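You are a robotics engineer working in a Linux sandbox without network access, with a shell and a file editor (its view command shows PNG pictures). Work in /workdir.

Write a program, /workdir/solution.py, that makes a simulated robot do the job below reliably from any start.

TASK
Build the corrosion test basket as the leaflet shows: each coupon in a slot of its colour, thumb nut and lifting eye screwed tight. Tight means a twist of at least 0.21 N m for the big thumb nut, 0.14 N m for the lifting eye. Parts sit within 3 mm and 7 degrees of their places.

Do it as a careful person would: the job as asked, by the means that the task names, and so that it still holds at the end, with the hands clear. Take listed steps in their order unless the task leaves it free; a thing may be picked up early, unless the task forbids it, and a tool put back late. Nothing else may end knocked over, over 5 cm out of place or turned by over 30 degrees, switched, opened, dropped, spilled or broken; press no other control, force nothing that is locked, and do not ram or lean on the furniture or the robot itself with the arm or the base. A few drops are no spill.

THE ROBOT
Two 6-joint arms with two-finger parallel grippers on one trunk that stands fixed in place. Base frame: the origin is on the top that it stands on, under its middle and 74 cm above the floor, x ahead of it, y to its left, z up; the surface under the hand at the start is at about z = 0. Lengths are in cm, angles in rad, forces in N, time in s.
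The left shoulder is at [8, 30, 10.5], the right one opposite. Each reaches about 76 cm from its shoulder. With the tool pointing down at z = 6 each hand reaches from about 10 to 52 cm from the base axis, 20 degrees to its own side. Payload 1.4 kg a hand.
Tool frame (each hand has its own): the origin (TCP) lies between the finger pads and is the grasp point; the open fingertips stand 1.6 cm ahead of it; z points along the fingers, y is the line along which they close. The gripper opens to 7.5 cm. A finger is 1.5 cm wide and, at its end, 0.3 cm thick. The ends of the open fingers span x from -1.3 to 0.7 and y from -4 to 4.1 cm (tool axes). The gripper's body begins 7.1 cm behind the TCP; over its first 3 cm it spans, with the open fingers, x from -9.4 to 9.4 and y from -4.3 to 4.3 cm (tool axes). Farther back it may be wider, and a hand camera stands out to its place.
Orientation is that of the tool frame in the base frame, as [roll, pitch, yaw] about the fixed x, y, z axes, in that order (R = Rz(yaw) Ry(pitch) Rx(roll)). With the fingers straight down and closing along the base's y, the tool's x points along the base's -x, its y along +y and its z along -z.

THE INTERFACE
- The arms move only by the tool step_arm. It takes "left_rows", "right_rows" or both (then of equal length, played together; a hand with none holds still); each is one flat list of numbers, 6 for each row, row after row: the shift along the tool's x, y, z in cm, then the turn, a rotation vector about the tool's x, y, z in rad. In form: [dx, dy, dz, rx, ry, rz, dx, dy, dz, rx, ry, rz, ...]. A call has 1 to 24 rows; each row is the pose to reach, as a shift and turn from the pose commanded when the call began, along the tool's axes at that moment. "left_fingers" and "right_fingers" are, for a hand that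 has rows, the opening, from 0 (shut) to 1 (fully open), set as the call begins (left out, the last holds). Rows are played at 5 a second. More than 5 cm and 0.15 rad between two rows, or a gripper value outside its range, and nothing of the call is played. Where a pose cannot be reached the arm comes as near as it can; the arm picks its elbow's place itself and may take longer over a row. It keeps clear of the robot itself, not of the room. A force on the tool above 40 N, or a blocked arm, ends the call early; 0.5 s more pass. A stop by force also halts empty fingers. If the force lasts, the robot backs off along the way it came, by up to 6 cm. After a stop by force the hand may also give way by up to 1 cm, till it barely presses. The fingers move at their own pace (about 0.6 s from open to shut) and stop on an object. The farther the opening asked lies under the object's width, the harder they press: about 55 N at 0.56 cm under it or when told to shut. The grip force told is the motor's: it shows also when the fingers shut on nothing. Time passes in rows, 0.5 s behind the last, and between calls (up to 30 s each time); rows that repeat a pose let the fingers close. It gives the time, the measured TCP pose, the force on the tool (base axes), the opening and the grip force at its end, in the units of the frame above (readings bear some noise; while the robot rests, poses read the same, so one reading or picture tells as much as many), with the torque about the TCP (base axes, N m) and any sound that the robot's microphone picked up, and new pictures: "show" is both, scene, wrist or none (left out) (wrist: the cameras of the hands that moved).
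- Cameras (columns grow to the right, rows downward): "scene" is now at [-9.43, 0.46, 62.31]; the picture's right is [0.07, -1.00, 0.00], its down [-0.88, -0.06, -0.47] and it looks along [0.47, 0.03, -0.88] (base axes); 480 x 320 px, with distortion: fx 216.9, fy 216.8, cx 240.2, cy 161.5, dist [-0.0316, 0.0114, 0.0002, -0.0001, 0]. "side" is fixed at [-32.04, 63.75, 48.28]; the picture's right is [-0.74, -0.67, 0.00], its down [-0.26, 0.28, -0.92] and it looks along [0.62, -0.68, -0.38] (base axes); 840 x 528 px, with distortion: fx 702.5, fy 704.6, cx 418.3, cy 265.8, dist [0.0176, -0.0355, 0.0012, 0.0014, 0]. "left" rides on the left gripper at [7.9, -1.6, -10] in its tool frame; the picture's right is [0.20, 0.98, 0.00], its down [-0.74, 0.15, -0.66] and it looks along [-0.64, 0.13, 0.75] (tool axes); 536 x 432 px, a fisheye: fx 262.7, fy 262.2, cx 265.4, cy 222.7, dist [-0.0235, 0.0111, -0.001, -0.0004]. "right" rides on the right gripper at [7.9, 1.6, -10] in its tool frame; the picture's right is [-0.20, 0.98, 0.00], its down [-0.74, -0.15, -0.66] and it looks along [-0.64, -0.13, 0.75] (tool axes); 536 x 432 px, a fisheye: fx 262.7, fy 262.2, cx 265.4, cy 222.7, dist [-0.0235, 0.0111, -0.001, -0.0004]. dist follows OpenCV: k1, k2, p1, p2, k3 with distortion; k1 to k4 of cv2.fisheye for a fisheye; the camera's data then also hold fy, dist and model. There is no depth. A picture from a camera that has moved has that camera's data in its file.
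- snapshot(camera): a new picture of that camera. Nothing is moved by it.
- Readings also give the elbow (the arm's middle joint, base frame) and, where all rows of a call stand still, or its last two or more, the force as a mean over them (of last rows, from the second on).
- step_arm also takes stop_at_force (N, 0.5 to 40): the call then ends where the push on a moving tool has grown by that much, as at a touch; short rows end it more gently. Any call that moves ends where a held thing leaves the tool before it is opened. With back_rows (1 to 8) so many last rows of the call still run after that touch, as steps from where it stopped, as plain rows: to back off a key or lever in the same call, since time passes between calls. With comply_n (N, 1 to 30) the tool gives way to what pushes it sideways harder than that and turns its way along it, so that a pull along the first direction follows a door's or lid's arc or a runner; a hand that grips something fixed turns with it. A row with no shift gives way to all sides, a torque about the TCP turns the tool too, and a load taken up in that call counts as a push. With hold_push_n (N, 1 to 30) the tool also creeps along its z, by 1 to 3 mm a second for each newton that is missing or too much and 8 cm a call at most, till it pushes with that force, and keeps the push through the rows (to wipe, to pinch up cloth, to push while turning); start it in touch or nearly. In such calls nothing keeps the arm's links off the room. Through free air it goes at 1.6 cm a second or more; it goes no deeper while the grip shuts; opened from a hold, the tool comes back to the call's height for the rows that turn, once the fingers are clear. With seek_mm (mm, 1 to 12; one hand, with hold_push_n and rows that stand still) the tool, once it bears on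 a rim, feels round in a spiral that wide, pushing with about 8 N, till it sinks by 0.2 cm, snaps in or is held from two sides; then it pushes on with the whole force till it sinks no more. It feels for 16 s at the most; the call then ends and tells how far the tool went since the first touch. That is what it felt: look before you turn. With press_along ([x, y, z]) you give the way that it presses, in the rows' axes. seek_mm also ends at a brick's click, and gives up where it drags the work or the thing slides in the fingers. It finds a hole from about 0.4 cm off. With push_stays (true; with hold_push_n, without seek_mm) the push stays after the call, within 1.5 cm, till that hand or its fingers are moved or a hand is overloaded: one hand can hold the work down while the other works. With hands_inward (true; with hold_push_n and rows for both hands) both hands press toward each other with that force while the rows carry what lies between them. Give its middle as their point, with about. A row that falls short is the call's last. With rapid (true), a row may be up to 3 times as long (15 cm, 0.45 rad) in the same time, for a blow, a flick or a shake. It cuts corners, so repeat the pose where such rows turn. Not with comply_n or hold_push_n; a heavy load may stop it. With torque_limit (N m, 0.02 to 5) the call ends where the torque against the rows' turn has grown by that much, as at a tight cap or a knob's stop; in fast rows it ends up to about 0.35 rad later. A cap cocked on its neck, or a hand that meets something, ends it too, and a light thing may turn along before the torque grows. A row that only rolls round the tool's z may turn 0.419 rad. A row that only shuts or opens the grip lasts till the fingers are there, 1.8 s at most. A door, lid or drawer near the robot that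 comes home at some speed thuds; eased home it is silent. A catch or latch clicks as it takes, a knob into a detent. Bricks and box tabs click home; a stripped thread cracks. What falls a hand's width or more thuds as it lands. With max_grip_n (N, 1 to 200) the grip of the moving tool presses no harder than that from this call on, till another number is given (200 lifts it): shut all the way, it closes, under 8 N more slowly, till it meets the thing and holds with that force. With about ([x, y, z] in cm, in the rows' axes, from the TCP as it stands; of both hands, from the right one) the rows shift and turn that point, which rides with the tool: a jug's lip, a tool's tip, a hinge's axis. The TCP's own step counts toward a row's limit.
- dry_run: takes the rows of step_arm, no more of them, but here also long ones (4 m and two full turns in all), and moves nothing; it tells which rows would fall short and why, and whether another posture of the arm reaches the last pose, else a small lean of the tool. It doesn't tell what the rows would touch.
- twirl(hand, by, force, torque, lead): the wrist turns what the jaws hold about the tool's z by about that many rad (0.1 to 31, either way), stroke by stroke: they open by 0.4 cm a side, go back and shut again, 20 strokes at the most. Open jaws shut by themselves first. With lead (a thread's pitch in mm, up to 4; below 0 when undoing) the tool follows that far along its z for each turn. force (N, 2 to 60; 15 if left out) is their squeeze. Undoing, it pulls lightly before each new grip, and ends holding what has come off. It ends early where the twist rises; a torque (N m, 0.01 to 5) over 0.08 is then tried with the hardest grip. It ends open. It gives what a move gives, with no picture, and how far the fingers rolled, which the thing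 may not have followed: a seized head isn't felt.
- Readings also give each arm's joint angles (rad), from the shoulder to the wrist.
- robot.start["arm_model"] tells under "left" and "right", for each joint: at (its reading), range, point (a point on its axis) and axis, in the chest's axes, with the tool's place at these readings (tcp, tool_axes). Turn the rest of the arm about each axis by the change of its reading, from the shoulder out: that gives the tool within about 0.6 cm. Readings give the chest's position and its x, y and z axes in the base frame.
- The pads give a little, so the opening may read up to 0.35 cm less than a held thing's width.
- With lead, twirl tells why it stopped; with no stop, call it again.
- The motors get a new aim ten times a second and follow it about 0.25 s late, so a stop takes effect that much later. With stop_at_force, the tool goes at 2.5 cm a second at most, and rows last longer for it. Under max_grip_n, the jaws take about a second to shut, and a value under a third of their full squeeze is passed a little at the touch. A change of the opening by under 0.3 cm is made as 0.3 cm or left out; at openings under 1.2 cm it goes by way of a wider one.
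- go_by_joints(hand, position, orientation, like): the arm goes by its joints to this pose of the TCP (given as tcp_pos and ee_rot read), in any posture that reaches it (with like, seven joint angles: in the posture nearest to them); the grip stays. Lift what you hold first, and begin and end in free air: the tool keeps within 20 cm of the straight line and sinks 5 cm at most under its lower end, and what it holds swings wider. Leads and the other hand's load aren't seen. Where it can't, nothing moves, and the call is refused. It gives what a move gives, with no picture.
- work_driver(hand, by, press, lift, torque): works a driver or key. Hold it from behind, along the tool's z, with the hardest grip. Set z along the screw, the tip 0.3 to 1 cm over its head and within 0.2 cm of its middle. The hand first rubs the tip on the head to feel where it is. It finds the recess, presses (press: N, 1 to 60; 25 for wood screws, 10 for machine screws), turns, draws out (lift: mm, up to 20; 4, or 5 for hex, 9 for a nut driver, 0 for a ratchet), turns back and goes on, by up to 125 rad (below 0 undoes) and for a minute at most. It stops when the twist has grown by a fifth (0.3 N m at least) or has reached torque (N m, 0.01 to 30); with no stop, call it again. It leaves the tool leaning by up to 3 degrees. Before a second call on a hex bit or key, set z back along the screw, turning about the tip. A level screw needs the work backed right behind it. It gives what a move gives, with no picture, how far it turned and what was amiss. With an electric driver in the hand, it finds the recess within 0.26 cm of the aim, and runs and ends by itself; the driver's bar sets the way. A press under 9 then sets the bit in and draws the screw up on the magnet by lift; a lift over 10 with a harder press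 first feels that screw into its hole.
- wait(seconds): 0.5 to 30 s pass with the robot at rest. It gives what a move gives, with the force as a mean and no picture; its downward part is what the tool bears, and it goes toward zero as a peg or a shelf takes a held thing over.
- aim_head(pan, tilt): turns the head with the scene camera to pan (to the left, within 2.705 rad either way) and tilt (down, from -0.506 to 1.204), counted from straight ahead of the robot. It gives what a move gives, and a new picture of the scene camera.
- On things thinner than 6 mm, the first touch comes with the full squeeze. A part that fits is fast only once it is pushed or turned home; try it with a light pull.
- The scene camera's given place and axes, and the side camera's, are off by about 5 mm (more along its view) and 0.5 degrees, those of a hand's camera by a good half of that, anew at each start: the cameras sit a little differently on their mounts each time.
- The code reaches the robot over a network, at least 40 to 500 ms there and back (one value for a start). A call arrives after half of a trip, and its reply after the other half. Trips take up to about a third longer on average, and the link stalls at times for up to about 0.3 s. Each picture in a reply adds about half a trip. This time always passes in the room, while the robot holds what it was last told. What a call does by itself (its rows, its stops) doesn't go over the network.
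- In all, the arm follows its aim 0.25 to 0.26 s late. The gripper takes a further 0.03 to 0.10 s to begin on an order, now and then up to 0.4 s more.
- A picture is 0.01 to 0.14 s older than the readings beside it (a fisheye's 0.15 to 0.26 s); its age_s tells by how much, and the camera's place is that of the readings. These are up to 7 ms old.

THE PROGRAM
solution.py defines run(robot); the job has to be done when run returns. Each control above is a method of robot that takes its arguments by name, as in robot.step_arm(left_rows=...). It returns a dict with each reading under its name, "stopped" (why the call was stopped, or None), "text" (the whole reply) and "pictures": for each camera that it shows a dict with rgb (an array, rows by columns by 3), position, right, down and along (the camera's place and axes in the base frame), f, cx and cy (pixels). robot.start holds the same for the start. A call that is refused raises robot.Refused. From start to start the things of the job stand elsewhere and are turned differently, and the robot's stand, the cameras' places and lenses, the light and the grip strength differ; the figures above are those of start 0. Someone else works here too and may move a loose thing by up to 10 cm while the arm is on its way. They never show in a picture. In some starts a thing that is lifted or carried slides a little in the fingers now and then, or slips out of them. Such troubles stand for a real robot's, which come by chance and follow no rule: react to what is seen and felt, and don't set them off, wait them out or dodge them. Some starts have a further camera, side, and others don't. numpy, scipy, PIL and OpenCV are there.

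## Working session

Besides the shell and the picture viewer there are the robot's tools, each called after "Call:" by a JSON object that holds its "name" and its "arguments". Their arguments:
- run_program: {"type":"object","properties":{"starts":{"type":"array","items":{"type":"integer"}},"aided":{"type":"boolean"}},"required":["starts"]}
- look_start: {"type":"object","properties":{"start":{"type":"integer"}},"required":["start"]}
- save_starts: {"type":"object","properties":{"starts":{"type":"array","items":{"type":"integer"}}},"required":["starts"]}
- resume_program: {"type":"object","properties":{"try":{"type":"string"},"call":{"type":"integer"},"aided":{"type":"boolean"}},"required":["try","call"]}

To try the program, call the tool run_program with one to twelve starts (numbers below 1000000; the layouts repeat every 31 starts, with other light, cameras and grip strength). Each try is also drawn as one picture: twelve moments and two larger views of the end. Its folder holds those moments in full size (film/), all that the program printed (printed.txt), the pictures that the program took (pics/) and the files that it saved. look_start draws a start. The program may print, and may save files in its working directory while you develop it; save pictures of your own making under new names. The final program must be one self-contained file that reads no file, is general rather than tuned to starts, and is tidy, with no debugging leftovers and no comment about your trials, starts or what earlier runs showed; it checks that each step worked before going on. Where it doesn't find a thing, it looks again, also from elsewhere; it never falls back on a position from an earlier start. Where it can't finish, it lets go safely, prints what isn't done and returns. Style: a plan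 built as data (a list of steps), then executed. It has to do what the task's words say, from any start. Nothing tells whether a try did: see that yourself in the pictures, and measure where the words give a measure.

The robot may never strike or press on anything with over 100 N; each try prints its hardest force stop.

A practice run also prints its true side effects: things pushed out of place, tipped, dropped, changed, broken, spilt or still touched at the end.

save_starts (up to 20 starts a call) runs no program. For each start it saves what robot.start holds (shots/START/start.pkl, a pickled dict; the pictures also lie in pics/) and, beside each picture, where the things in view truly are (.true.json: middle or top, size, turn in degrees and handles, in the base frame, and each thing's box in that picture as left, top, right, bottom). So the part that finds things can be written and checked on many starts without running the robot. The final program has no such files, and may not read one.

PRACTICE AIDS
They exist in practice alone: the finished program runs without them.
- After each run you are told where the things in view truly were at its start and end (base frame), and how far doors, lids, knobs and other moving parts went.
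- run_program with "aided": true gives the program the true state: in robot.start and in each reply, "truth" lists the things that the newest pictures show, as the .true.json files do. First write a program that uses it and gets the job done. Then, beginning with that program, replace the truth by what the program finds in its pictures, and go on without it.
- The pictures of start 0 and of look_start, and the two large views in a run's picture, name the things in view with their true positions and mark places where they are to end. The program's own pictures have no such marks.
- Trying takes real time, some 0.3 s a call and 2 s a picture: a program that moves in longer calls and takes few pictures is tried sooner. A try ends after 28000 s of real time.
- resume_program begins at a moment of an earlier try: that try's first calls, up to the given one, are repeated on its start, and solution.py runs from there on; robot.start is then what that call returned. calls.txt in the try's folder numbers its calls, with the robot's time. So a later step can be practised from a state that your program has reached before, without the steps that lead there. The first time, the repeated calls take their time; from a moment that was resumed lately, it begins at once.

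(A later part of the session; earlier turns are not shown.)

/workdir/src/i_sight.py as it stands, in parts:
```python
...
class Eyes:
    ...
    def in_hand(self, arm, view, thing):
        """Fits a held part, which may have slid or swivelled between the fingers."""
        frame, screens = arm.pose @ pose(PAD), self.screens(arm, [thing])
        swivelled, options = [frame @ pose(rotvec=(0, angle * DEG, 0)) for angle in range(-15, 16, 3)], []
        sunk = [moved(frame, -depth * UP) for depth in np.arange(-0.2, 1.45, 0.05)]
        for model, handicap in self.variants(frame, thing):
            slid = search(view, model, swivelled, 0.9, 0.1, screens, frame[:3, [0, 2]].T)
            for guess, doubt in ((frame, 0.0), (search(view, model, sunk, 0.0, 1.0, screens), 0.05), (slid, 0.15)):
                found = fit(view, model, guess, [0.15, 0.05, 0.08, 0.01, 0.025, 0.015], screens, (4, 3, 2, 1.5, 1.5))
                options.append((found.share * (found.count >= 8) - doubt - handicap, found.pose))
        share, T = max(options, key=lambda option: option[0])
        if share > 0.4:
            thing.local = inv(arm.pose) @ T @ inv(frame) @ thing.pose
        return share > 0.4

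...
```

```bash
cd /workdir && cat src/f_arm.py src/a_geom.py src/b_kin.py
```

```text
# ---------------------------------------------------------------- calibration and motion

class Trouble(Exception):
    """A step did not work out."""


class Calibration:
    """A Kalman filter over both arms' errors and the places of the large things that their cameras see.

    An arm has six joint offsets, three joint compliances and six errors of its camera's mount."""

    ARM_SPREAD = np.r_[[1.5 * DEG] * 6, 0.1 * DEG, 0.15 * DEG, 0.6 * DEG, 0.16, 0.16, 0.32, [0.004] * 3]
    ARM_MEAN = np.r_[[0] * 6, 0.08 * DEG, 0.1 * DEG, 0.7 * DEG, [0] * 6]
    PLAY = np.diag(np.square([0.09, 0.09, 0.07, 0.003, 0.003, 0.003]))
    LANDMARKS = ("foot", "carrier", "keeper", "rack")

    def __init__(self):
        self.slots = {"left": np.arange(15), "right": np.arange(15, 30)}
        self.slots.update({name: 30 + 3 * i + np.arange(3) for i, name in enumerate(self.LANDMARKS)})
        self.state = np.r_[self.ARM_MEAN, self.ARM_MEAN, np.zeros(12)]
        self.covariance = np.diag(np.r_[self.ARM_SPREAD, self.ARM_SPREAD, np.ones(12)] ** 2)

    def joint_errors(self, side, q, state=None):
        x = (self.state if state is None else state)[self.slots[side]]
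        return x[:6] + (x[6:9] * gravity_torques(q)) @ np.eye(6)[1:4]

    def mount_error(self, side, state=None):
        x = (self.state if state is None else state)[self.slots[side]]
        return pose(x[9:12], x[12:])

    def landmark(self, name, state=None):
        x, y, yaw = (self.state if state is None else state)[self.slots[name]]
        return at(x, y, 0, yaw)

    def put(self, name, T, spread=(1.0, 1.0, 0.3)):
        """Starts afresh with a landmark that is new or has moved."""
        slot = self.slots[name]
        self.state[slot] = T[0, 3], T[1, 3], yaw_of(T)
        self.covariance[slot, :] = self.covariance[:, slot] = 0
        self.covariance[slot, slot] = np.square(spread)

    def jacobian(self, predict, slots):
        back, J = inv(predict(self.state)), np.zeros((6, len(self.state)))
        for i in slots:
            J[:, i] = twist(back @ predict(self.state + 1e-5 * (np.arange(len(self.state)) == i))) / 1e-5
        return J

    def update(self, predict, slots, seen, information, noise, gate=60.0):
        """Takes in that the pose predict(state) was seen; False, and no change, where the two cannot agree."""
        noise = np.linalg.inv(information + 1e-3 * np.eye(6)) + noise
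        before = self.state
        for _ in range(2):
            J = self.jacobian(predict, slots)
            surprise = twist(inv(predict(self.state)) @ seen) + J @ (self.state - before)
            expected = J @ self.covariance @ J.T + noise
            gain = self.covariance @ J.T @ np.linalg.inv(expected)
            self.state = before + gain @ surprise
        if surprise @ np.linalg.solve(expected, surprise) > gate:
            self.state = before
            return False
        self.covariance = self.covariance - gain @ expected @ gain.T
        return True


class Arm:
    """One arm. Poses given to it and told by it are true ones: the calibration is applied here."""

    FRICTION = np.array([5, 9, 10, 10, 9, 6]) * 1e-3
    DITHER = np.array([5, 10, -12, 12, 10, 8]) * 1e-3
    STIFFNESS = np.array([80, 80, 80, 10, 10, 10])
    OPEN = 7.5

    def __init__(self, robot, side, calibration):
        self.robot, self.side, self.calibration = robot, side, calibration
        self.take_in(robot.start)
        self.mount = inv(forward(side, self.read)) @ View(robot.start["pictures"][side]).pose
        self.aim, self.aim_known = self.read, False
        self.droop, self.load, self.parked = np.zeros(6), 0.0, False
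        self.handle, self.shunned = None, []

    def take_in(self, reply):
        T = np.eye(4)
        T[:3, :3] = Rotation.from_euler("xyz", reply[self.side + "_ee_rot"]).as_matrix()
        T[:3, 3] = reply[self.side + "_tcp_pos"]
        self.read = inverse(self.side, T)
        self.gap = reply[self.side + "_finger_gap"]
        self.force = np.array(reply[self.side + "_ft_force"])
        self.torque = np.array(reply[self.side + "_wrist_torque"])

    @property
    def joints(self):
        return self.read + self.calibration.joint_errors(self.side, self.read)

    @property
    def pose(self):
        return forward(self.side, self.joints)

    def camera(self, state=None):
        q = self.read + self.calibration.joint_errors(self.side, self.read, state)
        return forward(self.side, q) @ self.mount @ self.calibration.mount_error(self.side, state)

    def look(self):
        view = View(self.robot.snapshot(camera=self.side)["pictures"][self.side])
        view.pose = self.camera()
        return view

    def reading_for(self, q):
        return q - self.calibration.joint_errors(self.side, q)

    def slack(self, T):
        """How far the joints stay inside their limits at tool pose T, or a stack of poses.

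        It is below zero out of reach, and next to none near a posture that the arm has failed to get to."""
        q = self.reading_for(inverse(self.side, T))
        slack = np.minimum(q - JOINT_LOW, JOINT_HIGH - q).min(-1)
        for other in self.shunned:
            slack = np.minimum(slack, np.maximum(np.linalg.norm((q - other) * JOINT_LEVERS, axis=-1) / 10 - 0.5, 0.01))
        return slack

    def solve(self, T):
        if self.slack(T) < -0.02:
            raise Trouble(f"the {self.side} arm cannot reach a pose")
        return inverse(self.side, T)

    def rows_to(self, start, end, turn):
        """Joint angles from start to end, in steps that are short enough for a row each."""
        rows = np.array([start, end])
        while True:
            poses = forward(self.side, rows)
            steps = np.array([twist(inv(A) @ B) for A, B in zip(poses, poses[1:])])
            if (np.linalg.norm(steps.reshape(-1, 2, 3), axis=2) < [4.5, turn]).all():
                return list(rows[1:])
            rows = np.linspace(start, end, len(rows) + 1)

    def play(self, commands, opening=None, **options):
        """Sends joint commands as rows."""
        commands = np.r_[[self.aim], np.clip(commands, JOINT_LOW + 0.002, JOINT_HIGH - 0.002)]
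        turn = 0.4 if options.get("rapid") else 0.135
        rows = [row for start, end in zip(commands, commands[1:]) for row in self.rows_to(start, end, turn)]
        if opening is not None:
            options[self.side + "_fingers"] = float(np.clip(opening / self.OPEN, 0, 1))
        for first in range(0, len(rows), 24):
            chunk, back = rows[first:first + 24], inv(forward(self.side, self.aim))
            flat = [float(x) for T in forward(self.side, chunk) for x in twist(back @ T)]
            try:
                reply = self.robot.step_arm(**{self.side + "_rows": flat}, **options)
            except self.robot.Refused as refusal:
                raise Trouble(f"a move of the {self.side} arm was refused: {refusal}") from refusal
            self.take_in(reply)
            self.aim = chunk[-1]
            if reply["stopped"] or "out of reach" in reply["text"]:
                self.shunned += [] if reply["stopped"] else [commands[-1]]
                self.aim, self.aim_known = self.read, False
                raise Trouble(f"the {self.side} arm was stopped: {reply['stopped'] or 'out of reach'}")

    def command_for(self, path):
        """The joint commands under which the arm, with what it carries, rests at these true joint angles."""
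        path = np.atleast_2d(path)
        heights = forward(self.side, (path[:, None] + 1e-4 * np.eye(7, 6)).reshape(-1, 6))[:, 2, 3].reshape(-1, 7)
        sag = self.load * (heights[:, :6] - heights[:, 6:]) / 1e-4 / 100 / self.STIFFNESS
        return self.reading_for(path) + sag + self.droop

    def follow(self, path, **options):
        """Goes through true joint angles, leading each joint by what its friction holds back."""
        wanted = self.command_for(path)
        led = wanted + self.FRICTION * np.clip(np.diff(np.r_[[self.joints], path], axis=0) / 0.001, -1, 1)
        self.play(np.r_[led, led[-1:], wanted[-1:]], **options)

    def straight(self, T, start=None, pace=1.5, **options):
        """Moves the tool along a straight line, pace cm a row."""
        start = self.pose if start is None else start
        step = twist(inv(start) @ T)
        count = int(max(norm(step[:3]) / pace, norm(step[3:]) / (0.05 * pace))) + 1
        self.follow([self.solve(between(start, T, (i + 1) / count)) for i in range(count)], **options)

    def miss(self, T, point):
        """How far a point that rides with the tool is from where tool pose T would have it."""
        return apply(self.pose, point) - apply(T, point)

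    def settle(self, T, point=AXIS, within=0.12, tries=2):
        """Shakes the joints out of their friction, ever less, until the point is where tool pose T has it."""
        wanted = self.solve(T)
        for attempt in range(tries + (not self.aim_known)):
            askew = norm(twist(inv(T) @ self.pose)[3:])
            if self.aim_known and norm(self.miss(T, point) * [1, 1, 0.5]) < within and askew < 0.2 * within:
                return
            shakes = [size * (-1) ** i * self.DITHER for i, size in enumerate(np.linspace(2.4, 0.6, 7))] + [0]
            self.play([self.command_for(wanted)[0] + shake for shake in shakes])
            if self.aim_known:
                self.droop = np.clip(self.droop + 0.6 * (wanted - self.joints), -0.04, 0.04)
            else:
                self.aim, self.aim_known, self.droop = self.read, True, np.zeros(6)

    def twisting(self):
        """The clockwise torque that the hand exerts: the mean of the reading and of what the roll joint's lag tells."""
        return (self.torque[2] + (self.read[5] - self.aim[5] - self.FRICTION[5]) * self.STIFFNESS[5]) / 2

    def fingers(self, opening, force=200, rows=3):
        self.play([self.aim] * rows, opening, max_grip_n=force)


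import cv2
import numpy as np
from scipy.spatial import ConvexHull
from scipy.spatial.transform import Rotation

# ---------------------------------------------------------------- geometry
# Lengths are in cm, angles in rad; a pose is a 4 x 4 matrix.

PI = np.pi
DEG = PI / 180
UP = np.array([0.0, 0.0, 1.0])


def pose(xyz=(0, 0, 0), rotvec=(0, 0, 0)):
    T = np.eye(4)
    T[:3, :3] = cv2.Rodrigues(np.array(rotvec, float))[0]
    T[:3, 3] = xyz
    return T


def at(x, y, z=0.0, yaw=0.0):
    return pose((x, y, z), (0, 0, yaw))


def inv(T):
    out = np.eye(4)
    out[:3, :3] = T[:3, :3].T
    out[:3, 3] = -T[:3, :3].T @ T[:3, 3]
    return out


def apply(T, points):
    return np.asarray(points, float) @ T[:3, :3].T + T[:3, 3]


def twist(T):
    """Shift and rotation vector of a pose; the inverse of pose()."""
    return np.r_[T[:3, 3], Rotation.from_matrix(T[:3, :3]).as_rotvec()]


def moved(T, shift):
    return pose(shift) @ T


def between(A, B, share):
    step = twist(inv(A) @ B) * share
    return A @ pose(step[:3], step[3:])


def yaw_of(T):
    return np.arctan2(T[1, 0], T[0, 0])


def tilt_of(T):
    return np.arccos(np.clip(T[2, 2], -1, 1))


def wrap(angle, period=2 * PI):
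    return (angle + period / 2) % period - period / 2


def polar(radius, angle, z=0.0):
    return np.array([radius * np.cos(angle), radius * np.sin(angle), z])


def norm(v):
    return float(np.linalg.norm(v))


def turned(T, centre, angle):
    """The pose T turned about the upright line through centre."""
    return at(*centre[:2], 0, angle) @ at(*-centre[:2]) @ T


def tool(xyz, yaw, lean=0.0):
    """Tool pose with its camera looking toward yaw and its fingers leaning that way from straight down."""
    return at(*xyz, yaw) @ pose(rotvec=(0, PI - lean, 0))


# ---------------------------------------------------------------- the arms' build
# Joint angles here: turn, shoulder, elbow, wrist pitch, wrist swing, roll.

SHOULDERS = {"left": np.array([6.0, 30.0, 10.5]), "right": np.array([6.0, -30.0, 10.5])}
UPPER_ARM, FOREARM, FOREARM_BEND, WRIST = 26.4, np.hypot(24.5, 6.0), np.arctan2(6.0, 24.5), 7.4
WRIST_TO_TCP = np.array([4.4, 0.0, 16.63])
POINT_DOWN = np.diag([-1.0, 1.0, -1.0])
JOINT_LOW = np.array([-2.4, -1.0, 0.5, -1.536, -1.45, -2.059])
JOINT_HIGH = np.array([2.4, 2.0, 3.0, 1.536, 1.45, 2.059])
JOINT_LEVERS = np.array([45, 45, 40, 25, 20, 14])


def forward(side, q):
    """Tool pose of joint angles q, or a stack of poses of a stack of angles."""
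    turn, shoulder, elbow, wrist, swing, roll = np.asarray(q, float).T
    pitch = shoulder + elbow + wrist - PI
    fore = shoulder + elbow - FOREARM_BEND
    out = 2 + UPPER_ARM * np.sin(shoulder) + FOREARM * np.sin(fore) - WRIST * np.sin(pitch)
    up = UPPER_ARM * np.cos(shoulder) + FOREARM * np.cos(fore) - WRIST * np.cos(pitch)
    R = Rotation.from_euler("ZYX", np.stack([turn, pitch, swing], -1)).as_matrix()
    R = R @ Rotation.from_rotvec(roll[..., None] * UP).as_matrix() @ POINT_DOWN
    T = np.zeros(R.shape[:-2] + (4, 4))
    T[..., :3, :3], T[..., 3, 3] = R, 1
    T[..., :3, 3] = SHOULDERS[side] + np.stack([out * np.cos(turn), out * np.sin(turn), up], -1) + R @ WRIST_TO_TCP
    return T


def inverse(side, T):
    """Joint angles of a tool pose or a stack of them, limits aside. Beyond its length the arm is stretched out."""
    x, y, z = np.moveaxis(T[..., :3, 3] - T[..., :3, :3] @ WRIST_TO_TCP - SHOULDERS[side], -1, 0)
    turn = np.arctan2(y, x)
    M, c, s = T[..., :3, :3] @ POINT_DOWN, np.cos(turn)[..., None], np.sin(turn)[..., None]
    ahead, aside = c * M[..., 0, :] + s * M[..., 1, :], c * M[..., 1, :] - s * M[..., 0, :]
    pitch, roll = np.arctan2(ahead[..., 2], M[..., 2, 2]), np.arctan2(aside[..., 0], aside[..., 1])
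    swing = np.arcsin(np.clip(-aside[..., 2], -1, 1))
    out, up = np.hypot(x, y) - 2 + WRIST * np.sin(pitch), z + WRIST * np.cos(pitch)
    span = np.hypot(out, up)
    corner = lambda a, b, opposite: np.arccos(np.clip((a * a + b * b - opposite ** 2) / (2 * a * b), -1, 1))
    shoulder = np.arctan2(out, up) - corner(UPPER_ARM, span, FOREARM)
    elbow = PI + FOREARM_BEND - corner(UPPER_ARM, FOREARM, span)
    return np.stack([turn, shoulder, elbow, PI + pitch - shoulder - elbow, swing, roll], -1)


def gravity_torques(q):
    """Rough weight moments (N m) about the shoulder, the elbow and the wrist."""
    upper = UPPER_ARM * np.sin(q[..., 1])
    fore = FOREARM * np.sin(q[..., 1] + q[..., 2] - FOREARM_BEND)
    hand = 10 * np.sin(q[..., 1] + q[..., 2] + q[..., 3])
    return 0.098 * np.stack([3.2 * upper + 1.95 * fore + hand, 1.95 * fore + hand, hand], -1)


# One finger, with y counted from its pad: the outline that its camera sees, its convex pieces, and balls that fill it.
FINGER_OUTLINE = np.array([[0.647, 2.097, -4.467], [0.648, 0.753, -1.238], [0.654, 0.271, 1.449],
                           [0.616, 0.02, 1.51], [-0.588, -0.033, 1.341], [-4.179, 0.164, -2.624]])
FINGER_KNEE = [(0.68, 0.05, -1.3), (0.68, 0.78, -1.3), (-3.1, 0.05, -1.3), (-3.1, 0.6, -1.3)]
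FINGER_PIECES = [FINGER_KNEE + [(0.68, 0, 1.55), (-0.5, 0, 1.55), (0.68, 0.28, 1.55), (-0.5, 0.28, 1.55)],
                 FINGER_KNEE + [(0.9, 0.3, -7.2), (0.8, 2.9, -6), (0.9, 2.8, -7.2), (-9, 0.3, -6), (-9, 1.5, -6)]]
FINGER_BALLS = np.array(
    [(0.5, 0.14, 1.42, 0.18), (-0.3, 0.14, 1.42, 0.18), (0.4, 0.22, 0.7, 0.26), (-0.9, 0.22, 0.7, 0.24)]
    + [(x, 0.28, -0.1, 0.3) for x in (0.4, -0.6, -1.6)] + [(x, 0.38, -1.2, 0.4) for x in (0.3, -0.6, -1.6, -2.6)]
    + [(x, 0.6, -2.3, 0.6) for x in (0.1, -1.1, -2.3, -3.4)] + [(x, 0.9, -3.7, 0.85) for x in (-0.1, -1.7, -3.3, -4.8)]
    + [(x, 1.35, -5.6, 1.3) for x in (-0.5, -2.5, -4.5)] + [(x, 0.9, -5.5, 0.9) for x in (-6.4, -8, -9.6)])
# The rail, the motors, the camera's stalk and the camera of the right hand.
BODY_BALLS = np.array(
    [(x, y, -8.3, 1.25) for x in (-0.4, -2.6, -5.4, -8.2) for y in (-3.8, -1.9, 0, 1.9, 3.8)]
    + [(-4.4, 0, z, 3.3) for z in (-11.5, -14.5, -17.5)] + [(-4.4, 0, -22, 4.5)]
    + [(x, 0.6 + 0.12 * x, -12.4 + 0.12 * x, 0.7) for x in (-0.5, 1, 2.5, 4, 5.5)] + [(8.6, 1.75, -10.9, 1.9)])


def finger_balls(gap):
    finger = FINGER_BALLS + [0, gap / 2, 0, 0]
    return np.r_[finger, finger * [1, -1, 1, 1]]


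def hand_balls(side, gap):
    return np.r_[finger_balls(gap), BODY_BALLS * [1, 1 if side == "right" else -1, 1, 1]]
```

```bash
cd /workdir && cat tools/ed.py dev/harness.py dev/trace.py tools/L.sh tools/S.sh dev/res.py && sed -i 's/(slid, 0.15))/(slid, 0.22))/' src/i_sight.py && tools/build.sh dev/trace.py dev/r1.py && wc solution.py
```

```text
def ed(name, *pairs):
    import glob
    p = glob.glob(f'/workdir/src/{name}*.py')[0] if '/' not in name else name; s = open(p).read()
    for a, b in zip(pairs[::2], pairs[1::2]):
        assert s.count(a) == 1, (name, s.count(a), a)
        s = s.replace(a, b)
    open(p, 'w').write(s)
def cut(name, a, b, new):
    import glob
    p = glob.glob(f'/workdir/src/{name}*.py')[0] if '/' not in name else name; s = open(p).read()
    i = s.index(a); j = s.index(b, i + 1) if b else len(s)
    open(p, 'w').write(s[:i] + new + s[j:])


# ======== development harness (not part of the final program) ========
import os, pickle, time, traceback, sys
from PIL import Image
np.set_printoptions(precision=2, suppress=True, linewidth=170)
class Dev:
    calls = 0; t = 0; truth = {}; n = 0; logf = None; reply = None
def log(*a):
    if Dev.logf is None: Dev.logf = open('log.txt', 'w')
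    print(f'[{Dev.calls:4d} {Dev.t:6.1f}]', *a, file=Dev.logf, flush=True)
def tw(T): return twist(T) * [1, 1, 1, 57.3, 57.3, 57.3]
class Wrapped:
    def __init__(s, robot): s.r = robot; s.start = robot.start; s.Refused = robot.Refused; s.note(robot.start)
    def note(s, r):
        Dev.t = r.get('time_s', Dev.t); Dev.reply = r
        for t in r.get('truth') or []: Dev.truth.setdefault(t['name'], []); 
        if r.get('truth'):
            for n in {t['name'] for t in r['truth']}: Dev.truth[n] = [t for t in r['truth'] if t['name'] == n]
    def __getattr__(s, name):
        def call(**kw):
            r = getattr(s.r, name)(**kw); Dev.calls += 1; s.note(r)
            extra = [l for l in r['text'].split('\n') if not any(l.startswith(p) for p in ('time_s', 'left_', 'right_', 'chest', 'head', 'left joints', 'right joints', 'pictures', 'truth'))]
            if r.get('stopped') or (extra and name != 'snapshot'): log('  !', name, r.get('stopped'), '|', ' / '.join(extra)[:500])
            return r
        return call
_fit = fit
def fit(view, model, guess, spread, screens=(), *a, **k):
    f = _fit(view, model, guess, spread, screens, *a, **k)
    who = sys._getframe(1); label = who.f_code.co_name + '_' + str(who.f_locals.get('name') or getattr(who.f_locals.get('thing'), 'name', '')).replace(' ', '')
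    Dev.n += 1
    log(f'  fit{Dev.n} {label} share {f.share:.2f} n {f.count} moved', tw(inv(guess) @ f.pose))
    try:
        e = placed(inv(view.pose) @ f.pose, visible_edges(view, model, f.pose, screens))
        uv, _, off, h = find_edges(view, e, 1.5)
        lo = np.maximum(uv.min(0) - 20, 0).astype(int); hi = np.minimum(uv.max(0) + 20, view.rgb.shape[1::-1]).astype(int)
        sc = min(8, 520 / max(hi - lo))
        im = cv2.resize(view.rgb[lo[1]:hi[1], lo[0]:hi[0]].astype(np.uint8), None, fx=sc, fy=sc, interpolation=cv2.INTER_CUBIC)
        for p, ok in zip(uv, (h > 5) & (abs(off) < .6)):
            q = (p - lo + .5) * sc - .5
            cv2.circle(im, (int(q[0] * 16), int(q[1] * 16)), 18, (0, 255, 0) if ok else (255, 0, 255), -1, cv2.LINE_AA, 4)
        cv2.putText(im, f'{Dev.n} {label}', (3, 14), 0, .5, (255, 255, 0), 1)
        os.makedirs('fits', exist_ok=True); Image.fromarray(im).save(f'fits/{Dev.n:03d}.jpg', quality=88)
    except Exception as ex: log('  no overlay', ex)
    return f
class _P(pickle.Pickler):
    def persistent_id(s, o): return 'robot' if isinstance(o, Wrapped) else None
def dump(obj, path):
    class P(pickle.Pickler):
        def reducer_override(s, o):
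            if isinstance(o, type) or type(o).__name__ == 'function':
                if globals().get(o.__name__) is o and o.__module__ == __name__: return (getattr, (_NS, o.__name__))
            return NotImplemented
        def persistent_id(s, o): return 'robot' if isinstance(o, Wrapped) else 'ns' if o is _NS else None
    with open(path, 'wb') as f: P(f).dump((obj, Dev.calls))
def save_state(obj, tag=''):
    os.makedirs('states', exist_ok=True); dump(obj, f'states/{Dev.calls}.pkl'); log('STATE', Dev.calls, tag)
class _NSC:
    def __getattr__(s, n): return globals()[n]
_NS = _NSC()
def load_state(path, robot):
    class U(pickle.Unpickler):
        def persistent_load(s, pid): return robot if pid == 'robot' else _NS
    obj, Dev.calls = U(open(path, 'rb')).load()
    return obj
TRUE_NAMES = {'foot': 'basket foot', 'carrier': 'slotted carrier', 'keeper': 'keeper disc', 'sleeve': 'spacer sleeve', 'nut': 'big thumb nut', 'eye': 'lifting eye', 'washer': 'thick washer'}
def true_pose(name):
    if name == 'rack':
        w = Dev.truth['thick washer'][0]; yaw = (w['yaw'] + 90) * DEG
        return at(*w['centre'][:2], 0, yaw) @ at(10.5, 3.2)
    t = Dev.truth[TRUE_NAMES[name]][0]
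    return at(*t['centre'][:2], t['foot_top_z'][0], t['yaw'] * DEG)
def truth_line(*names):
    return '; '.join(f"{n} {t['centre']} yaw {t['yaw']} tilt {t['tilt']}" for n in names for t in Dev.truth.get(TRUE_NAMES.get(n, n), []))

# ---- tracing
def _desc(x):
    if isinstance(x, Thing): return x.name
    if isinstance(x, Arm): return x.side
    if isinstance(x, Step): return f'<{x.action} {x.part}>'
    if isinstance(x, Grip): return f'grip({x.merit:.1f} {x.arm.side if x.arm else None})'
    if isinstance(x, np.ndarray): return str(x[:3, 3]) if x.shape == (4, 4) else str(x) if x.size < 8 else '..'
    if isinstance(x, (list, tuple)): return '[' + ','.join(_desc(y) for y in x[:4]) + ']'
    if isinstance(x, float): return f'{x:.2f}'
    if isinstance(x, (View, Survey)): return ''
    return str(x)
Dev.depth = 0
def _trace(cls, name, after=None, enter=True):
    f = getattr(cls, name)
    def g(self, *a, **k):
        if enter: log('.' * Dev.depth + name, *[_desc(x) for x in a])
        Dev.depth += 1
        try: r = f(self, *a, **k)
        finally: Dev.depth -= 1
        if after: log('.' * Dev.depth + '=' + name, _desc(r), after(self, *a))
        return r
    setattr(cls, name, g)
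def nearest_truth(thing):
    names = [TRUE_NAMES[thing.kind]] if thing.kind in TRUE_NAMES else ['guard rod'] if thing.kind == 'guard' else [c + ' coupon' for c in ('copper', 'brass', 'steel')] if thing.kind == 'coupon' else []
    l = [t for n in names for t in Dev.truth.get(n, [])]
    return min(l, key=lambda t: norm(np.array(t['centre']) - thing.middle)) if l else None
def where(thing):
    T = thing.pose; s = f'{thing.name} est {T[:3, 3]} yaw {yaw_of(T) / DEG:.1f} tilt {tilt_of(T) / DEG:.1f}'
    if isinstance(thing.bearer, Arm): s += f' inhand {thing.local[:3, 3]}'
    elif thing.bearer: s += f' local {tw(thing.local)}'
    t = nearest_truth(thing)
    if t: s += f" TRUE {t['centre']} z0 {t['foot_top_z'][0]} yaw {t['yaw']} tilt {t['tilt']}"
    return s
def armline(arm):
    T = arm.pose
    return f'tcp {T[:3, 3]} lean {180 - tilt_of(T) / DEG:.0f} gap {arm.gap} F {arm.force} lag {np.round((arm.aim - arm.read) * 1000).astype(int)}'
for _n in ('survey', 'look_at', 'locate', 'review', 'fetch', 'take_aim', 'insert', 'set_down', 'fit', 'stand', 'screw', 'recover'): _trace(Builder, _n)
_trace(Builder, 'pick', lambda s, t, g, b: armline(g.arm))
_trace(Builder, 'let_go')
_trace(Builder, 'push_to', lambda s, arm, t, seat, h, p: f'to {h:.2f} rel {tw(inv(seat) @ t.pose)} F {arm.force}', False)
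_trace(Eyes, 'see', lambda s, arm, v, t: arm.side + ' ' + where(t), False)
_trace(Arm, 'settle', lambda s, T, p=AXIS, *a: f'miss {s.miss(T, p)} rot {tw(inv(T) @ s.pose)[3:]} droop {np.round(s.droop * 1000).astype(int)}', False)
_trace(Arm, 'fingers', lambda s, *a: armline(s), False)
_trace(Bench, 'route', lambda s, arm, goal, *a: f'{arm.side} to {goal[:3, 3]} lean {180 - tilt_of(goal) / DEG:.0f}', False)
_trace(Builder, 'sweep', lambda s, arm, *a: armline(arm) + f' M {arm.torque[2]} tw {arm.twisting():.2f}', False)
_trace(Planner, 'station', lambda s, *a: '', False)
_ti = Trouble.__init__
def _tinit(s, *a): _ti(s, *a); log('TROUBLE', *a)
Trouble.__init__ = _tinit
View.__getstate__ = lambda s: {**s.__dict__, 'rgb': cv2.imencode('.png', s.rgb.astype(np.uint8))[1]}
View.__setstate__ = lambda s, d: s.__dict__.update({**d, 'rgb': cv2.imdecode(d['rgb'], 1).astype(np.float32)})
_see = Eyes.see
def _see_saved(self, arm, view, thing):
    if sys._getframe(1).f_code.co_name != 'see' and not os.environ.get('OFFLINE'):
        os.makedirs('sees', exist_ok=True); c, self.bench.clutter = self.bench.clutter, None
        dump((self, arm, view, thing, Dev.truth), f'sees/{Dev.n + 1}.pkl'); self.bench.clutter = c
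    return _see(self, arm, view, thing)
Eyes.see = _see_saved
#!/bin/bash
# L.sh run [from-line] [count]: compact log
f=$(ls -d /workdir/runs/*$1 | tail -1)/log.txt
sed -E 's/ +/ /g; s/\[ /[/g; s/ \]/]/g; s/=route \[\[.*\]\] (left|right) to/go \1/' $f | tail -n +${2:-1} | head -${3:-1000} | cut -c1-${W:-230}
#!/bin/bash
# S.sh run state-pattern [count]: log from the line that matches
W=${W:-200} /workdir/tools/L.sh $1 | awk -v p="$2" 'index($0,p){f=1} f' | grep -v "^\[[0-9. ]*\] \.*\(go \|look_at\|locate\|review\|fetch\)" | head -${3:-60}
def resume(robot, path):
    robot = Wrapped(robot); b = load_state(path, robot)
    for t in b.things.values(): t.edges, t.shape = KINDS[t.kind]
    b.plan = PLAN
    return robot, b
  2142  13795 110163 solution.py
```

Call:
{"name": "run_program", "arguments": {"starts": [0,7,18,29,11,25,1,2], "aided": true}}

```text
start 0: the program ran to its end; ended at 1171 s after 602 calls; force stops 0; side effects: none; picture: runs/026_start0/film.png
truly, at the start (base frame, cm): basket foot middle [16.5, 8.7, 7.4], turned 83.0 degrees; slotted carrier middle [27.5, 26.7, 1.8], turned 87.0 degrees; keeper disc middle [41.9, 24.7, 1.2], turned -100.0 degrees; copper coupon middle [23.0, -13.3, 3.9], turned -89.0 degrees; brass coupon middle [39.8, -12.9, 3.9], turned -89.0 degrees; steel coupon middle [31.4, -13.1, 3.9], turned -89.0 degrees; copper coupon middle [35.6, -13.0, 3.9], turned -89.0 degrees; brass coupon middle [27.2, -13.2, 3.9], turned -89.0 degrees; steel coupon middle [44.0, -12.8, 3.9], turned -89.0 degrees; guard rod middle [35.8, -19.2, 4.5], turned -89.0 degrees; guard rod middle [40.0, -19.1, 4.5], turned -89.0 degrees; guard rod middle [44.2, -19.0, 4.5], turned -89.0 degrees; spacer sleeve middle [23.6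, -25.2, 2.0], turned 103.0 degrees; thick washer middle [23.2, -19.5, 3.1], turned -89.0 degrees; big thumb nut middle [39.6, -28.3, 0.7], turned 125.0 degrees; lifting eye middle [28.5, 1.8, 0.8], turned -168.0 degrees
truly, at the end (base frame, cm): basket foot middle [15.9, 1.4, 7.4], turned 141.0 degrees; slotted carrier middle [15.9, 1.3, 3.4], turned 141.0 degrees; keeper disc middle [15.9, 1.3, 10.4], turned 140.0 degrees; copper coupon middle [13.1, 3.6, 5.5], turned -39.0 degrees; brass coupon middle [19.2, 2.6, 5.5], turned -159.0 degrees; steel coupon middle [15.4, -2.2, 5.5], turned -99.0 degrees; copper coupon middle [18.7, -0.9, 5.5], turned 141.0 degrees; brass coupon middle [12.5, 0.0, 5.5], turned -159.0 degrees; steel coupon middle [16.7, 4.9, 5.5], turned -99.0 degrees; guard rod middle [13.0, -2.3, 6.1], turned -129.0 degrees; guard rod middle [20.5, 0.6, 6.1], turned 110.0 degrees; guard rod middle [14.3, 5.6, 6.1], turned -69.0 degrees; spacer sleeve middle [15.9, 1.3, 7.2], turned 92.0 degrees; thick washer middle [15.9, 1.3, 11.8], turned 50.0 degrees; big thumb nut middle [15.9, 1.4, 12.7], turned 48.0 degrees; lifting eye middle [15.9, 1.4, 16.0], turned -158.0 degrees
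ALL IN PLACE
t 1171.1 calls 602

start 7: the program ran to its end; ended at 1189 s after 612 calls; force stops 0; side effects: none; picture: runs/026_start7/film.png
truly, at the start (base frame, cm): basket foot middle [25.0, 2.0, 7.4], turned 177.0 degrees; slotted carrier middle [18.4, 19.9, 1.8], turned 110.0 degrees; keeper disc middle [39.5, 11.8, 1.2], turned 5.0 degrees; copper coupon middle [24.5, -10.5, 3.9], turned -89.0 degrees; brass coupon middle [41.3, -10.2, 3.9], turned -89.0 degrees; steel coupon middle [32.9, -10.4, 3.9], turned -89.0 degrees; copper coupon middle [37.1, -10.3, 3.9], turned -89.0 degrees; brass coupon middle [28.7, -10.4, 3.9], turned -89.0 degrees; steel coupon middle [45.5, -10.2, 3.9], turned -89.0 degrees; guard rod middle [37.2, -16.5, 4.5], turned -89.0 degrees; guard rod middle [41.4, -16.4, 4.5], turned -89.0 degrees; guard rod middle [45.6, -16.4, 4.5], turned -89.0 degrees; spacer sleeve middle [18.9, -10.4, 2.0], turned 125.0 degrees; thick washer middle [24.6, -16.7, 3.1], turned -89.0 degrees; big thumb nut middle [36.6, 0.9, 0.7], turned 57.0 degrees; lifting eye middle [29.4, 13.2, 0.8], turned -167.0 degrees
truly, at the end (base frame, cm): basket foot middle [21.9, 5.1, 7.4], turned -124.0 degrees; slotted carrier middle [22.0, 5.0, 3.4], turned -124.0 degrees; keeper disc middle [22.0, 5.0, 10.4], turned -4.0 degrees; copper coupon middle [19.8, 2.2, 5.5], turned -124.0 degrees; brass coupon middle [20.2, 8.2, 5.5], turned -64.0 degrees; steel coupon middle [25.6, 4.8, 5.5], turned 176.0 degrees; copper coupon middle [24.0, 8.0, 5.5], turned -124.0 degrees; brass coupon middle [23.6, 1.8, 5.5], turned -64.0 degrees; steel coupon middle [18.4, 5.3, 5.5], turned 176.0 degrees; guard rod middle [25.8, 2.5, 6.1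], turned 146.0 degrees; guard rod middle [22.3, 9.6, 6.1], turned -139.0 degrees; guard rod middle [17.8, 3.0, 6.1], turned 176.0 degrees; spacer sleeve middle [21.9, 5.0, 7.2], turned 16.0 degrees; thick washer middle [21.9, 5.0, 11.8], turned -123.0 degrees; big thumb nut middle [21.9, 5.1, 12.7], turned -89.0 degrees; lifting eye middle [21.9, 5.1, 16.0], turned 0.0 degrees
ALL IN PLACE
t 1188.4 calls 612

start 18: the program ran to its end; ended at 424 s after 225 calls; force stops 0; side effects: none; picture: runs/026_start18/film.png
truly, at the start (base frame, cm): basket foot middle [14.4, 4.9, 7.4], turned -147.0 degrees; slotted carrier middle [22.4, 29.1, 1.8], turned 115.0 degrees; keeper disc middle [38.0, 28.8, 1.2], turned 168.0 degrees; copper coupon middle [20.5, -11.2, 3.9], turned -85.0 degrees; brass coupon middle [37.2, -9.8, 3.9], turned -85.0 degrees; steel coupon middle [28.9, -10.5, 3.9], turned -85.0 degrees; copper coupon middle [33.0, -10.2, 3.9], turned -85.0 degrees; brass coupon middle [24.7, -10.9, 3.9], turned -85.0 degrees; steel coupon middle [41.4, -9.5, 3.9], turned -85.0 degrees; guard rod middle [33.6, -16.3, 4.5], turned -85.0 degrees; guard rod middle [37.8, -16.0, 4.5], turned -85.0 degrees; guard rod middle [41.9, -15.6, 4.5], turned -85.0 degrees; spacer sleeve middle [14.1, -6.9, 2.0], turned -74.0 degrees; thick washer middle [21.0, -17.4, 3.1], turned -85.0 degrees; big thumb nut middle [27.0, 3.5, 0.7], turned 55.0 degrees; lifting eye middle [36.1, -1.4, 0.8], turned -128.0 degrees
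truly, at the end (base frame, cm): basket foot middle [16.5, 1.2, 7.4], turned -73.0 degrees; slotted carrier middle [16.6, 1.2, 3.4], turned -73.0 degrees; keeper disc middle [38.0, 28.8, 1.2], turned 168.0 degrees; copper coupon middle [17.6, -2.2, 5.5], turned -73.0 degrees; brass coupon middle [13.1, 2.0, 5.5], turned -13.0 degrees; steel coupon middle [19.0, 3.9, 5.5], turned -133.0 degrees; copper coupon middle [15.5, 4.7, 5.5], turned -73.0 degrees; brass coupon middle [20.1, 0.4, 5.5], turned 167.0 degrees; steel coupon middle [14.1, -1.4, 5.5], turned -133.0 degrees; guard rod middle [21.0, 2.6, 6.1], turned -163.0 degrees; guard rod middle [39.1, -29.6, 0.5], turned 90.0 degrees; guard rod middle [41.9, -15.6, 4.5], turned -85.0 degrees; spacer sleeve middle [16.5, 1.2, 7.2], turned -146.0 degrees; thick washer middle [21.0, -17.4, 3.1], turned -85.0 degrees; big thumb nut middle [27.0, 3.5, 0.7], turned 55.0 degrees; lifting eye middle [36.1, -1.4, 0.8], turned -128.0 degrees
FAIL fit guard rod 2 KeyError('guard rod 2')
t 424.2 calls 225

start 29: the program ran to its end; ended at 997 s after 514 calls; force stops 0; side effects: none; picture: runs/026_start29/film.png
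truly, at the start (base frame, cm): basket foot middle [36.6, 10.3, 7.4], turned -120.0 degrees; slotted carrier middle [14.9, 13.4, 1.8], turned -128.0 degrees; keeper disc middle [34.9, 28.2, 1.2], turned 132.0 degrees; copper coupon middle [23.1, -13.7, 3.9], turned -74.0 degrees; brass coupon middle [39.2, -9.0, 3.9], turned -74.0 degrees; steel coupon middle [31.1, -11.4, 3.9], turned -74.0 degrees; copper coupon middle [35.2, -10.2, 3.9], turned -74.0 degrees; brass coupon middle [27.1, -12.5, 3.9], turned -74.0 degrees; steel coupon middle [43.3, -7.9, 3.9], turned -74.0 degrees; guard rod middle [36.9, -16.2, 4.5], turned -74.0 degrees; guard rod middle [40.9, -15.0, 4.5], turned -74.0 degrees; guard rod middle [45.0, -13.9, 4.5], turned -74.0 degrees; spacer sleeve middle [49.2, 3.6, 2.0], turned 158.0 degrees; thick washer middle [24.8, -19.6, 3.1], turned -74.0 degrees; big thumb nut middle [54.1, -15.4, 0.7], turned -30.0 degrees; lifting eye middle [6.5, -6.7, 0.8], turned -168.0 degrees
truly, at the end (base frame, cm): basket foot middle [17.1, 2.8, 7.4], turned -157.0 degrees; slotted carrier middle [17.1, 2.8, 3.4], turned -157.0 degrees; keeper disc middle [17.0, 2.8, 10.4], turned 83.0 degrees; copper coupon middle [13.8, 1.4, 5.5], turned -157.0 degrees; brass coupon middle [17.6, 6.3, 5.5], turned -97.0 degrees; steel coupon middle [19.9, 0.5, 5.5], turned -37.0 degrees; copper coupon middle [20.5, 4.0, 5.5], turned -157.0 degrees; brass coupon middle [16.7, -0.8, 5.5], turned -97.0 degrees; steel coupon middle [14.4, 5.1, 5.5], turned -37.0 degrees; guard rod middle [18.9, -1.4, 6.1], turned -37.0 degrees; guard rod middle [19.9, 6.4, 6.1], turned -82.0 degrees; guard rod middle [12.6, 3.3, 6.1], turned -97.0 degrees; spacer sleeve middle [17.1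, 2.8, 7.2], turned -103.0 degrees; thick washer middle [17.1, 2.8, 11.8], turned -67.0 degrees; big thumb nut middle [17.1, 2.8, 12.7], turned -17.0 degrees; lifting eye middle [6.5, -6.7, 0.8], turned -168.0 degrees
FAIL fit eye Trouble('no grip suits the eye')
t 997.0 calls 514

start 11: the program ran to its end; ended at 1203 s after 632 calls; force stops 0; side effects: none; picture: runs/026_start11/film.png
truly, at the start (base frame, cm): basket foot middle [36.6, 0.0, 7.4], turned 110.0 degrees; slotted carrier middle [18.5, 9.8, 1.8], turned 75.0 degrees; keeper disc middle [40.7, 25.2, 1.2], turned -149.0 degrees; copper coupon middle [26.4, -13.8, 3.9], turned -93.0 degrees; brass coupon middle [43.2, -14.6, 3.9], turned -93.0 degrees; steel coupon middle [34.8, -14.2, 3.9], turned -93.0 degrees; copper coupon middle [39.0, -14.4, 3.9], turned -93.0 degrees; brass coupon middle [30.6, -14.0, 3.9], turned -93.0 degrees; steel coupon middle [47.4, -14.8, 3.9], turned -93.0 degrees; guard rod middle [38.7, -20.6, 4.5], turned -93.0 degrees; guard rod middle [42.9, -20.8, 4.5], turned -93.0 degrees; guard rod middle [47.1, -21.0, 4.5], turned -93.0 degrees; spacer sleeve middle [14.2, -10.5, 2.0], turned 99.0 degrees; thick washer middle [26.1, -20.0, 3.1], turned -93.0 degrees; big thumb nut middle [21.1, -7.9, 0.7], turned 2.0 degrees; lifting eye middle [13.5, -21.5, 0.8], turned 97.0 degrees
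truly, at the end (base frame, cm): basket foot middle [18.4, 1.8, 7.4], turned 51.0 degrees; slotted carrier middle [18.4, 1.8, 3.4], turned 51.0 degrees; keeper disc middle [18.4, 1.8, 10.4], turned -69.0 degrees; copper coupon middle [20.7, 4.7, 5.5], turned -129.0 degrees; brass coupon middle [19.7, -1.5, 5.5], turned -69.0 degrees; steel coupon middle [14.9, 2.4, 5.5], turned -9.0 degrees; copper coupon middle [16.1, -0.9, 5.5], turned -129.0 degrees; brass coupon middle [17.2, 5.2, 5.5], turned -69.0 degrees; steel coupon middle [21.9, 1.3, 5.5], turned -9.0 degrees; guard rod middle [14.9, 4.7, 6.1], turned -174.0 degrees; guard rod middle [17.7, -2.7, 6.1], turned 81.0 degrees; guard rod middle [22.7, 3.5, 6.1], turned 111.0 degrees; spacer sleeve middle [18.4, 1.8, 7.2], turned -150.0 degrees; thick washer middle [18.3, 1.7, 11.8], turned -39.0 degrees; big thumb nut middle [18.4, 1.8, 12.7], turned 177.0 degrees; lifting eye middle [18.4, 1.8, 16.0], turned 127.0 degrees
ALL IN PLACE
t 1202.4 calls 632

start 25: the program ran to its end; ended at 1178 s after 608 calls; force stops 0; side effects: none; picture: runs/026_start25/film.png
truly, at the start (base frame, cm): basket foot middle [17.1, 11.0, 7.4], turned 84.0 degrees; slotted carrier middle [21.7, 29.2, 1.8], turned 111.0 degrees; keeper disc middle [38.8, 30.3, 1.2], turned 10.0 degrees; copper coupon middle [26.0, -2.1, 3.9], turned -96.0 degrees; brass coupon middle [42.7, -3.7, 3.9], turned -96.0 degrees; steel coupon middle [34.4, -2.9, 3.9], turned -96.0 degrees; copper coupon middle [38.5, -3.3, 3.9], turned -96.0 degrees; brass coupon middle [30.2, -2.5, 3.9], turned -96.0 degrees; steel coupon middle [46.9, -4.2, 3.9], turned -96.0 degrees; guard rod middle [37.9, -9.5, 4.5], turned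 -96.0 degrees; guard rod middle [42.1, -9.9, 4.5], turned -96.0 degrees; guard rod middle [46.3, -10.3, 4.5], turned -96.0 degrees; spacer sleeve middle [18.3, -14.5, 2.0], turned 155.0 degrees; thick washer middle [25.4, -8.2, 3.1], turned -96.0 degrees; big thumb nut middle [30.1, 15.7, 0.7], turned -17.0 degrees; lifting eye middle [34.8, 5.9, 0.8], turned -62.0 degrees
truly, at the end (base frame, cm): basket foot middle [16.1, 0.2, 7.4], turned 139.0 degrees; slotted carrier middle [16.1, 0.2, 3.4], turned 140.0 degrees; keeper disc middle [16.1, 0.2, 10.4], turned -100.0 degrees; copper coupon middle [13.2, 2.4, 5.5], turned -40.0 degrees; brass coupon middle [19.5, 1.5, 5.5], turned -160.0 degrees; steel coupon middle [15.5, -3.3, 5.5], turned -100.0 degrees; copper coupon middle [18.9, -2.1, 5.5], turned 140.0 degrees; brass coupon middle [12.6, -0.8, 5.5], turned -160.0 degrees; steel coupon middle [16.5, 3.8, 5.5], turned -100.0 degrees; guard rod middle [13.2, -3.3, 6.1], turned -175.0 degrees; guard rod middle [20.7, -0.5, 6.1], turned -54.0 degrees; guard rod middle [14.5, 4.6, 6.1], turned -85.0 degrees; spacer sleeve middle [16.1, 0.2, 7.2], turned 37.0 degrees; thick washer middle [16.1, 0.3, 11.8], turned -100.0 degrees; big thumb nut middle [16.1, 0.2, 12.7], turned 165.0 degrees; lifting eye middle [16.1, 0.2, 16.0], turned 47.0 degrees
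ALL IN PLACE
t 1177.9 calls 608

start 1: the program ran to its end; ended at 554 s after 235 calls; force stops 0; side effects: none; picture: runs/026_start1/film.png
truly, at the start (base frame, cm): basket foot middle [21.1, 18.2, 7.4], turned -76.0 degrees; slotted carrier middle [41.5, 16.2, 1.8], turned -55.0 degrees; keeper disc middle [47.9, 35.9, 1.2], turned 127.0 degrees; copper coupon middle [25.0, -3.8, 3.9], turned -101.0 degrees; brass coupon middle [41.5, -6.9, 3.9], turned -101.0 degrees; steel coupon middle [33.2, -5.3, 3.9], turned -101.0 degrees; copper coupon middle [37.3, -6.1, 3.9], turned -101.0 degrees; brass coupon middle [29.1, -4.6, 3.9], turned -101.0 degrees; steel coupon middle [45.6, -7.7, 3.9], turned -101.0 degrees; guard rod middle [36.2, -12.2, 4.5], turned -101.0 degrees; guard rod middle [40.3, -13.0, 4.5], turned -101.0 degrees; guard rod middle [44.4, -13.8, 4.5], turned -101.0 degrees; spacer sleeve middle [37.0, -21.5, 2.0], turned -148.0 degrees; thick washer middle [23.8, -9.9, 3.1], turned -101.0 degrees; big thumb nut middle [38.9, -29.8, 0.7], turned -137.0 degrees; lifting eye middle [9.9, -0.6, 0.8], turned 122.0 degrees
truly, at the end (base frame, cm): basket foot middle [27.5, 11.8, 7.4], turned -62.0 degrees; slotted carrier middle [27.4, 11.9, 3.4], turned -61.0 degrees; keeper disc middle [47.9, 35.9, 1.2], turned 127.0 degrees; copper coupon middle [29.0, 8.6, 5.5], turned -61.0 degrees; brass coupon middle [23.9, 11.9, 5.5], turned 179.0 degrees; steel coupon middle [29.4, 14.9, 5.5], turned 59.0 degrees; copper coupon middle [25.7, 15.0, 5.5], turned -61.0 degrees; brass coupon middle [31.0, 11.8, 5.5], turned 0.0 degrees; steel coupon middle [45.6, -7.7, 3.9], turned -101.0 degrees; guard rod middle [36.2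, -12.2, 4.5], turned -101.0 degrees; guard rod middle [40.3, -13.0, 4.5], turned -101.0 degrees; guard rod middle [44.4, -13.8, 4.5], turned -101.0 degrees; spacer sleeve middle [27.5, 11.9, 7.2], turned 151.0 degrees; thick washer middle [23.8, -9.9, 3.1], turned -101.0 degrees; big thumb nut middle [38.9, -29.8, 0.7], turned -137.0 degrees; lifting eye middle [9.9, -0.6, 0.8], turned 122.0 degrees
FAIL fit coupon 6 Trouble('no grip suits the coupon 6')
t 552.9 calls 235

start 2: the program ran to its end; ended at 1100 s after 567 calls; force stops 0; side effects: none; picture: runs/026_start2/film.png
truly, at the start (base frame, cm): basket foot middle [43.4, 4.0, 7.4], turned 70.0 degrees; slotted carrier middle [25.3, 33.2, 1.8], turned -2.0 degrees; keeper disc middle [38.5, 33.0, 1.2], turned -179.0 degrees; copper coupon middle [20.2, -9.8, 3.9], turned -85.0 degrees; brass coupon middle [37.0, -8.5, 3.9], turned -85.0 degrees; steel coupon middle [28.6, -9.1, 3.9], turned -85.0 degrees; copper coupon middle [32.8, -8.8, 3.9], turned -85.0 degrees; brass coupon middle [24.4, -9.5, 3.9], turned -85.0 degrees; steel coupon middle [41.2, -8.1, 3.9], turned -85.0 degrees; guard rod middle [33.3, -15.0, 4.5], turned -85.0 degrees; guard rod middle [37.5, -14.6, 4.5], turned -85.0 degrees; guard rod middle [41.6, -14.3, 4.5], turned -85.0 degrees; spacer sleeve middle [33.1, 12.0, 2.0], turned -122.0 degrees; thick washer middle [20.7, -16.0, 3.1], turned -85.0 degrees; big thumb nut middle [17.0, 17.6, 0.7], turned -173.0 degrees; lifting eye middle [26.4, 19.0, 0.8], turned -17.0 degrees
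truly, at the end (base frame, cm): basket foot middle [17.6, 0.8, 7.4], turned 172.0 degrees; slotted carrier middle [17.6, 0.8, 3.4], turned 173.0 degrees; keeper disc middle [17.6, 0.7, 10.4], turned 53.0 degrees; copper coupon middle [14.0, 1.2, 5.5], turned -7.0 degrees; brass coupon middle [19.6, 3.7, 5.5], turned -127.0 degrees; steel coupon middle [18.9, -2.7, 5.5], turned -67.0 degrees; copper coupon middle [21.2, 0.4, 5.5], turned 173.0 degrees; brass coupon middle [15.4, -2.2, 5.5], turned -127.0 degrees; steel coupon middle [16.1, 4.0, 5.5], turned -67.0 degrees; guard rod middle [17.0, -3.8, 6.1], turned 83.0 degrees; guard rod middle [21.8, 2.6, 6.1], turned 173.0 degrees; guard rod middle [14.0, 3.5, 6.1], turned -37.0 degrees; spacer sleeve middle [17.6, 0.7, 7.2], turned -159.0 degrees; thick washer middle [17.7, 0.8, 11.8], turned -67.0 degrees; big thumb nut middle [17.6, 0.8, 12.7], turned 51.0 degrees; lifting eye middle [17.6, 0.8, 16.0], turned 51.0 degrees
ALL IN PLACE
t 1099.8 calls 567
```

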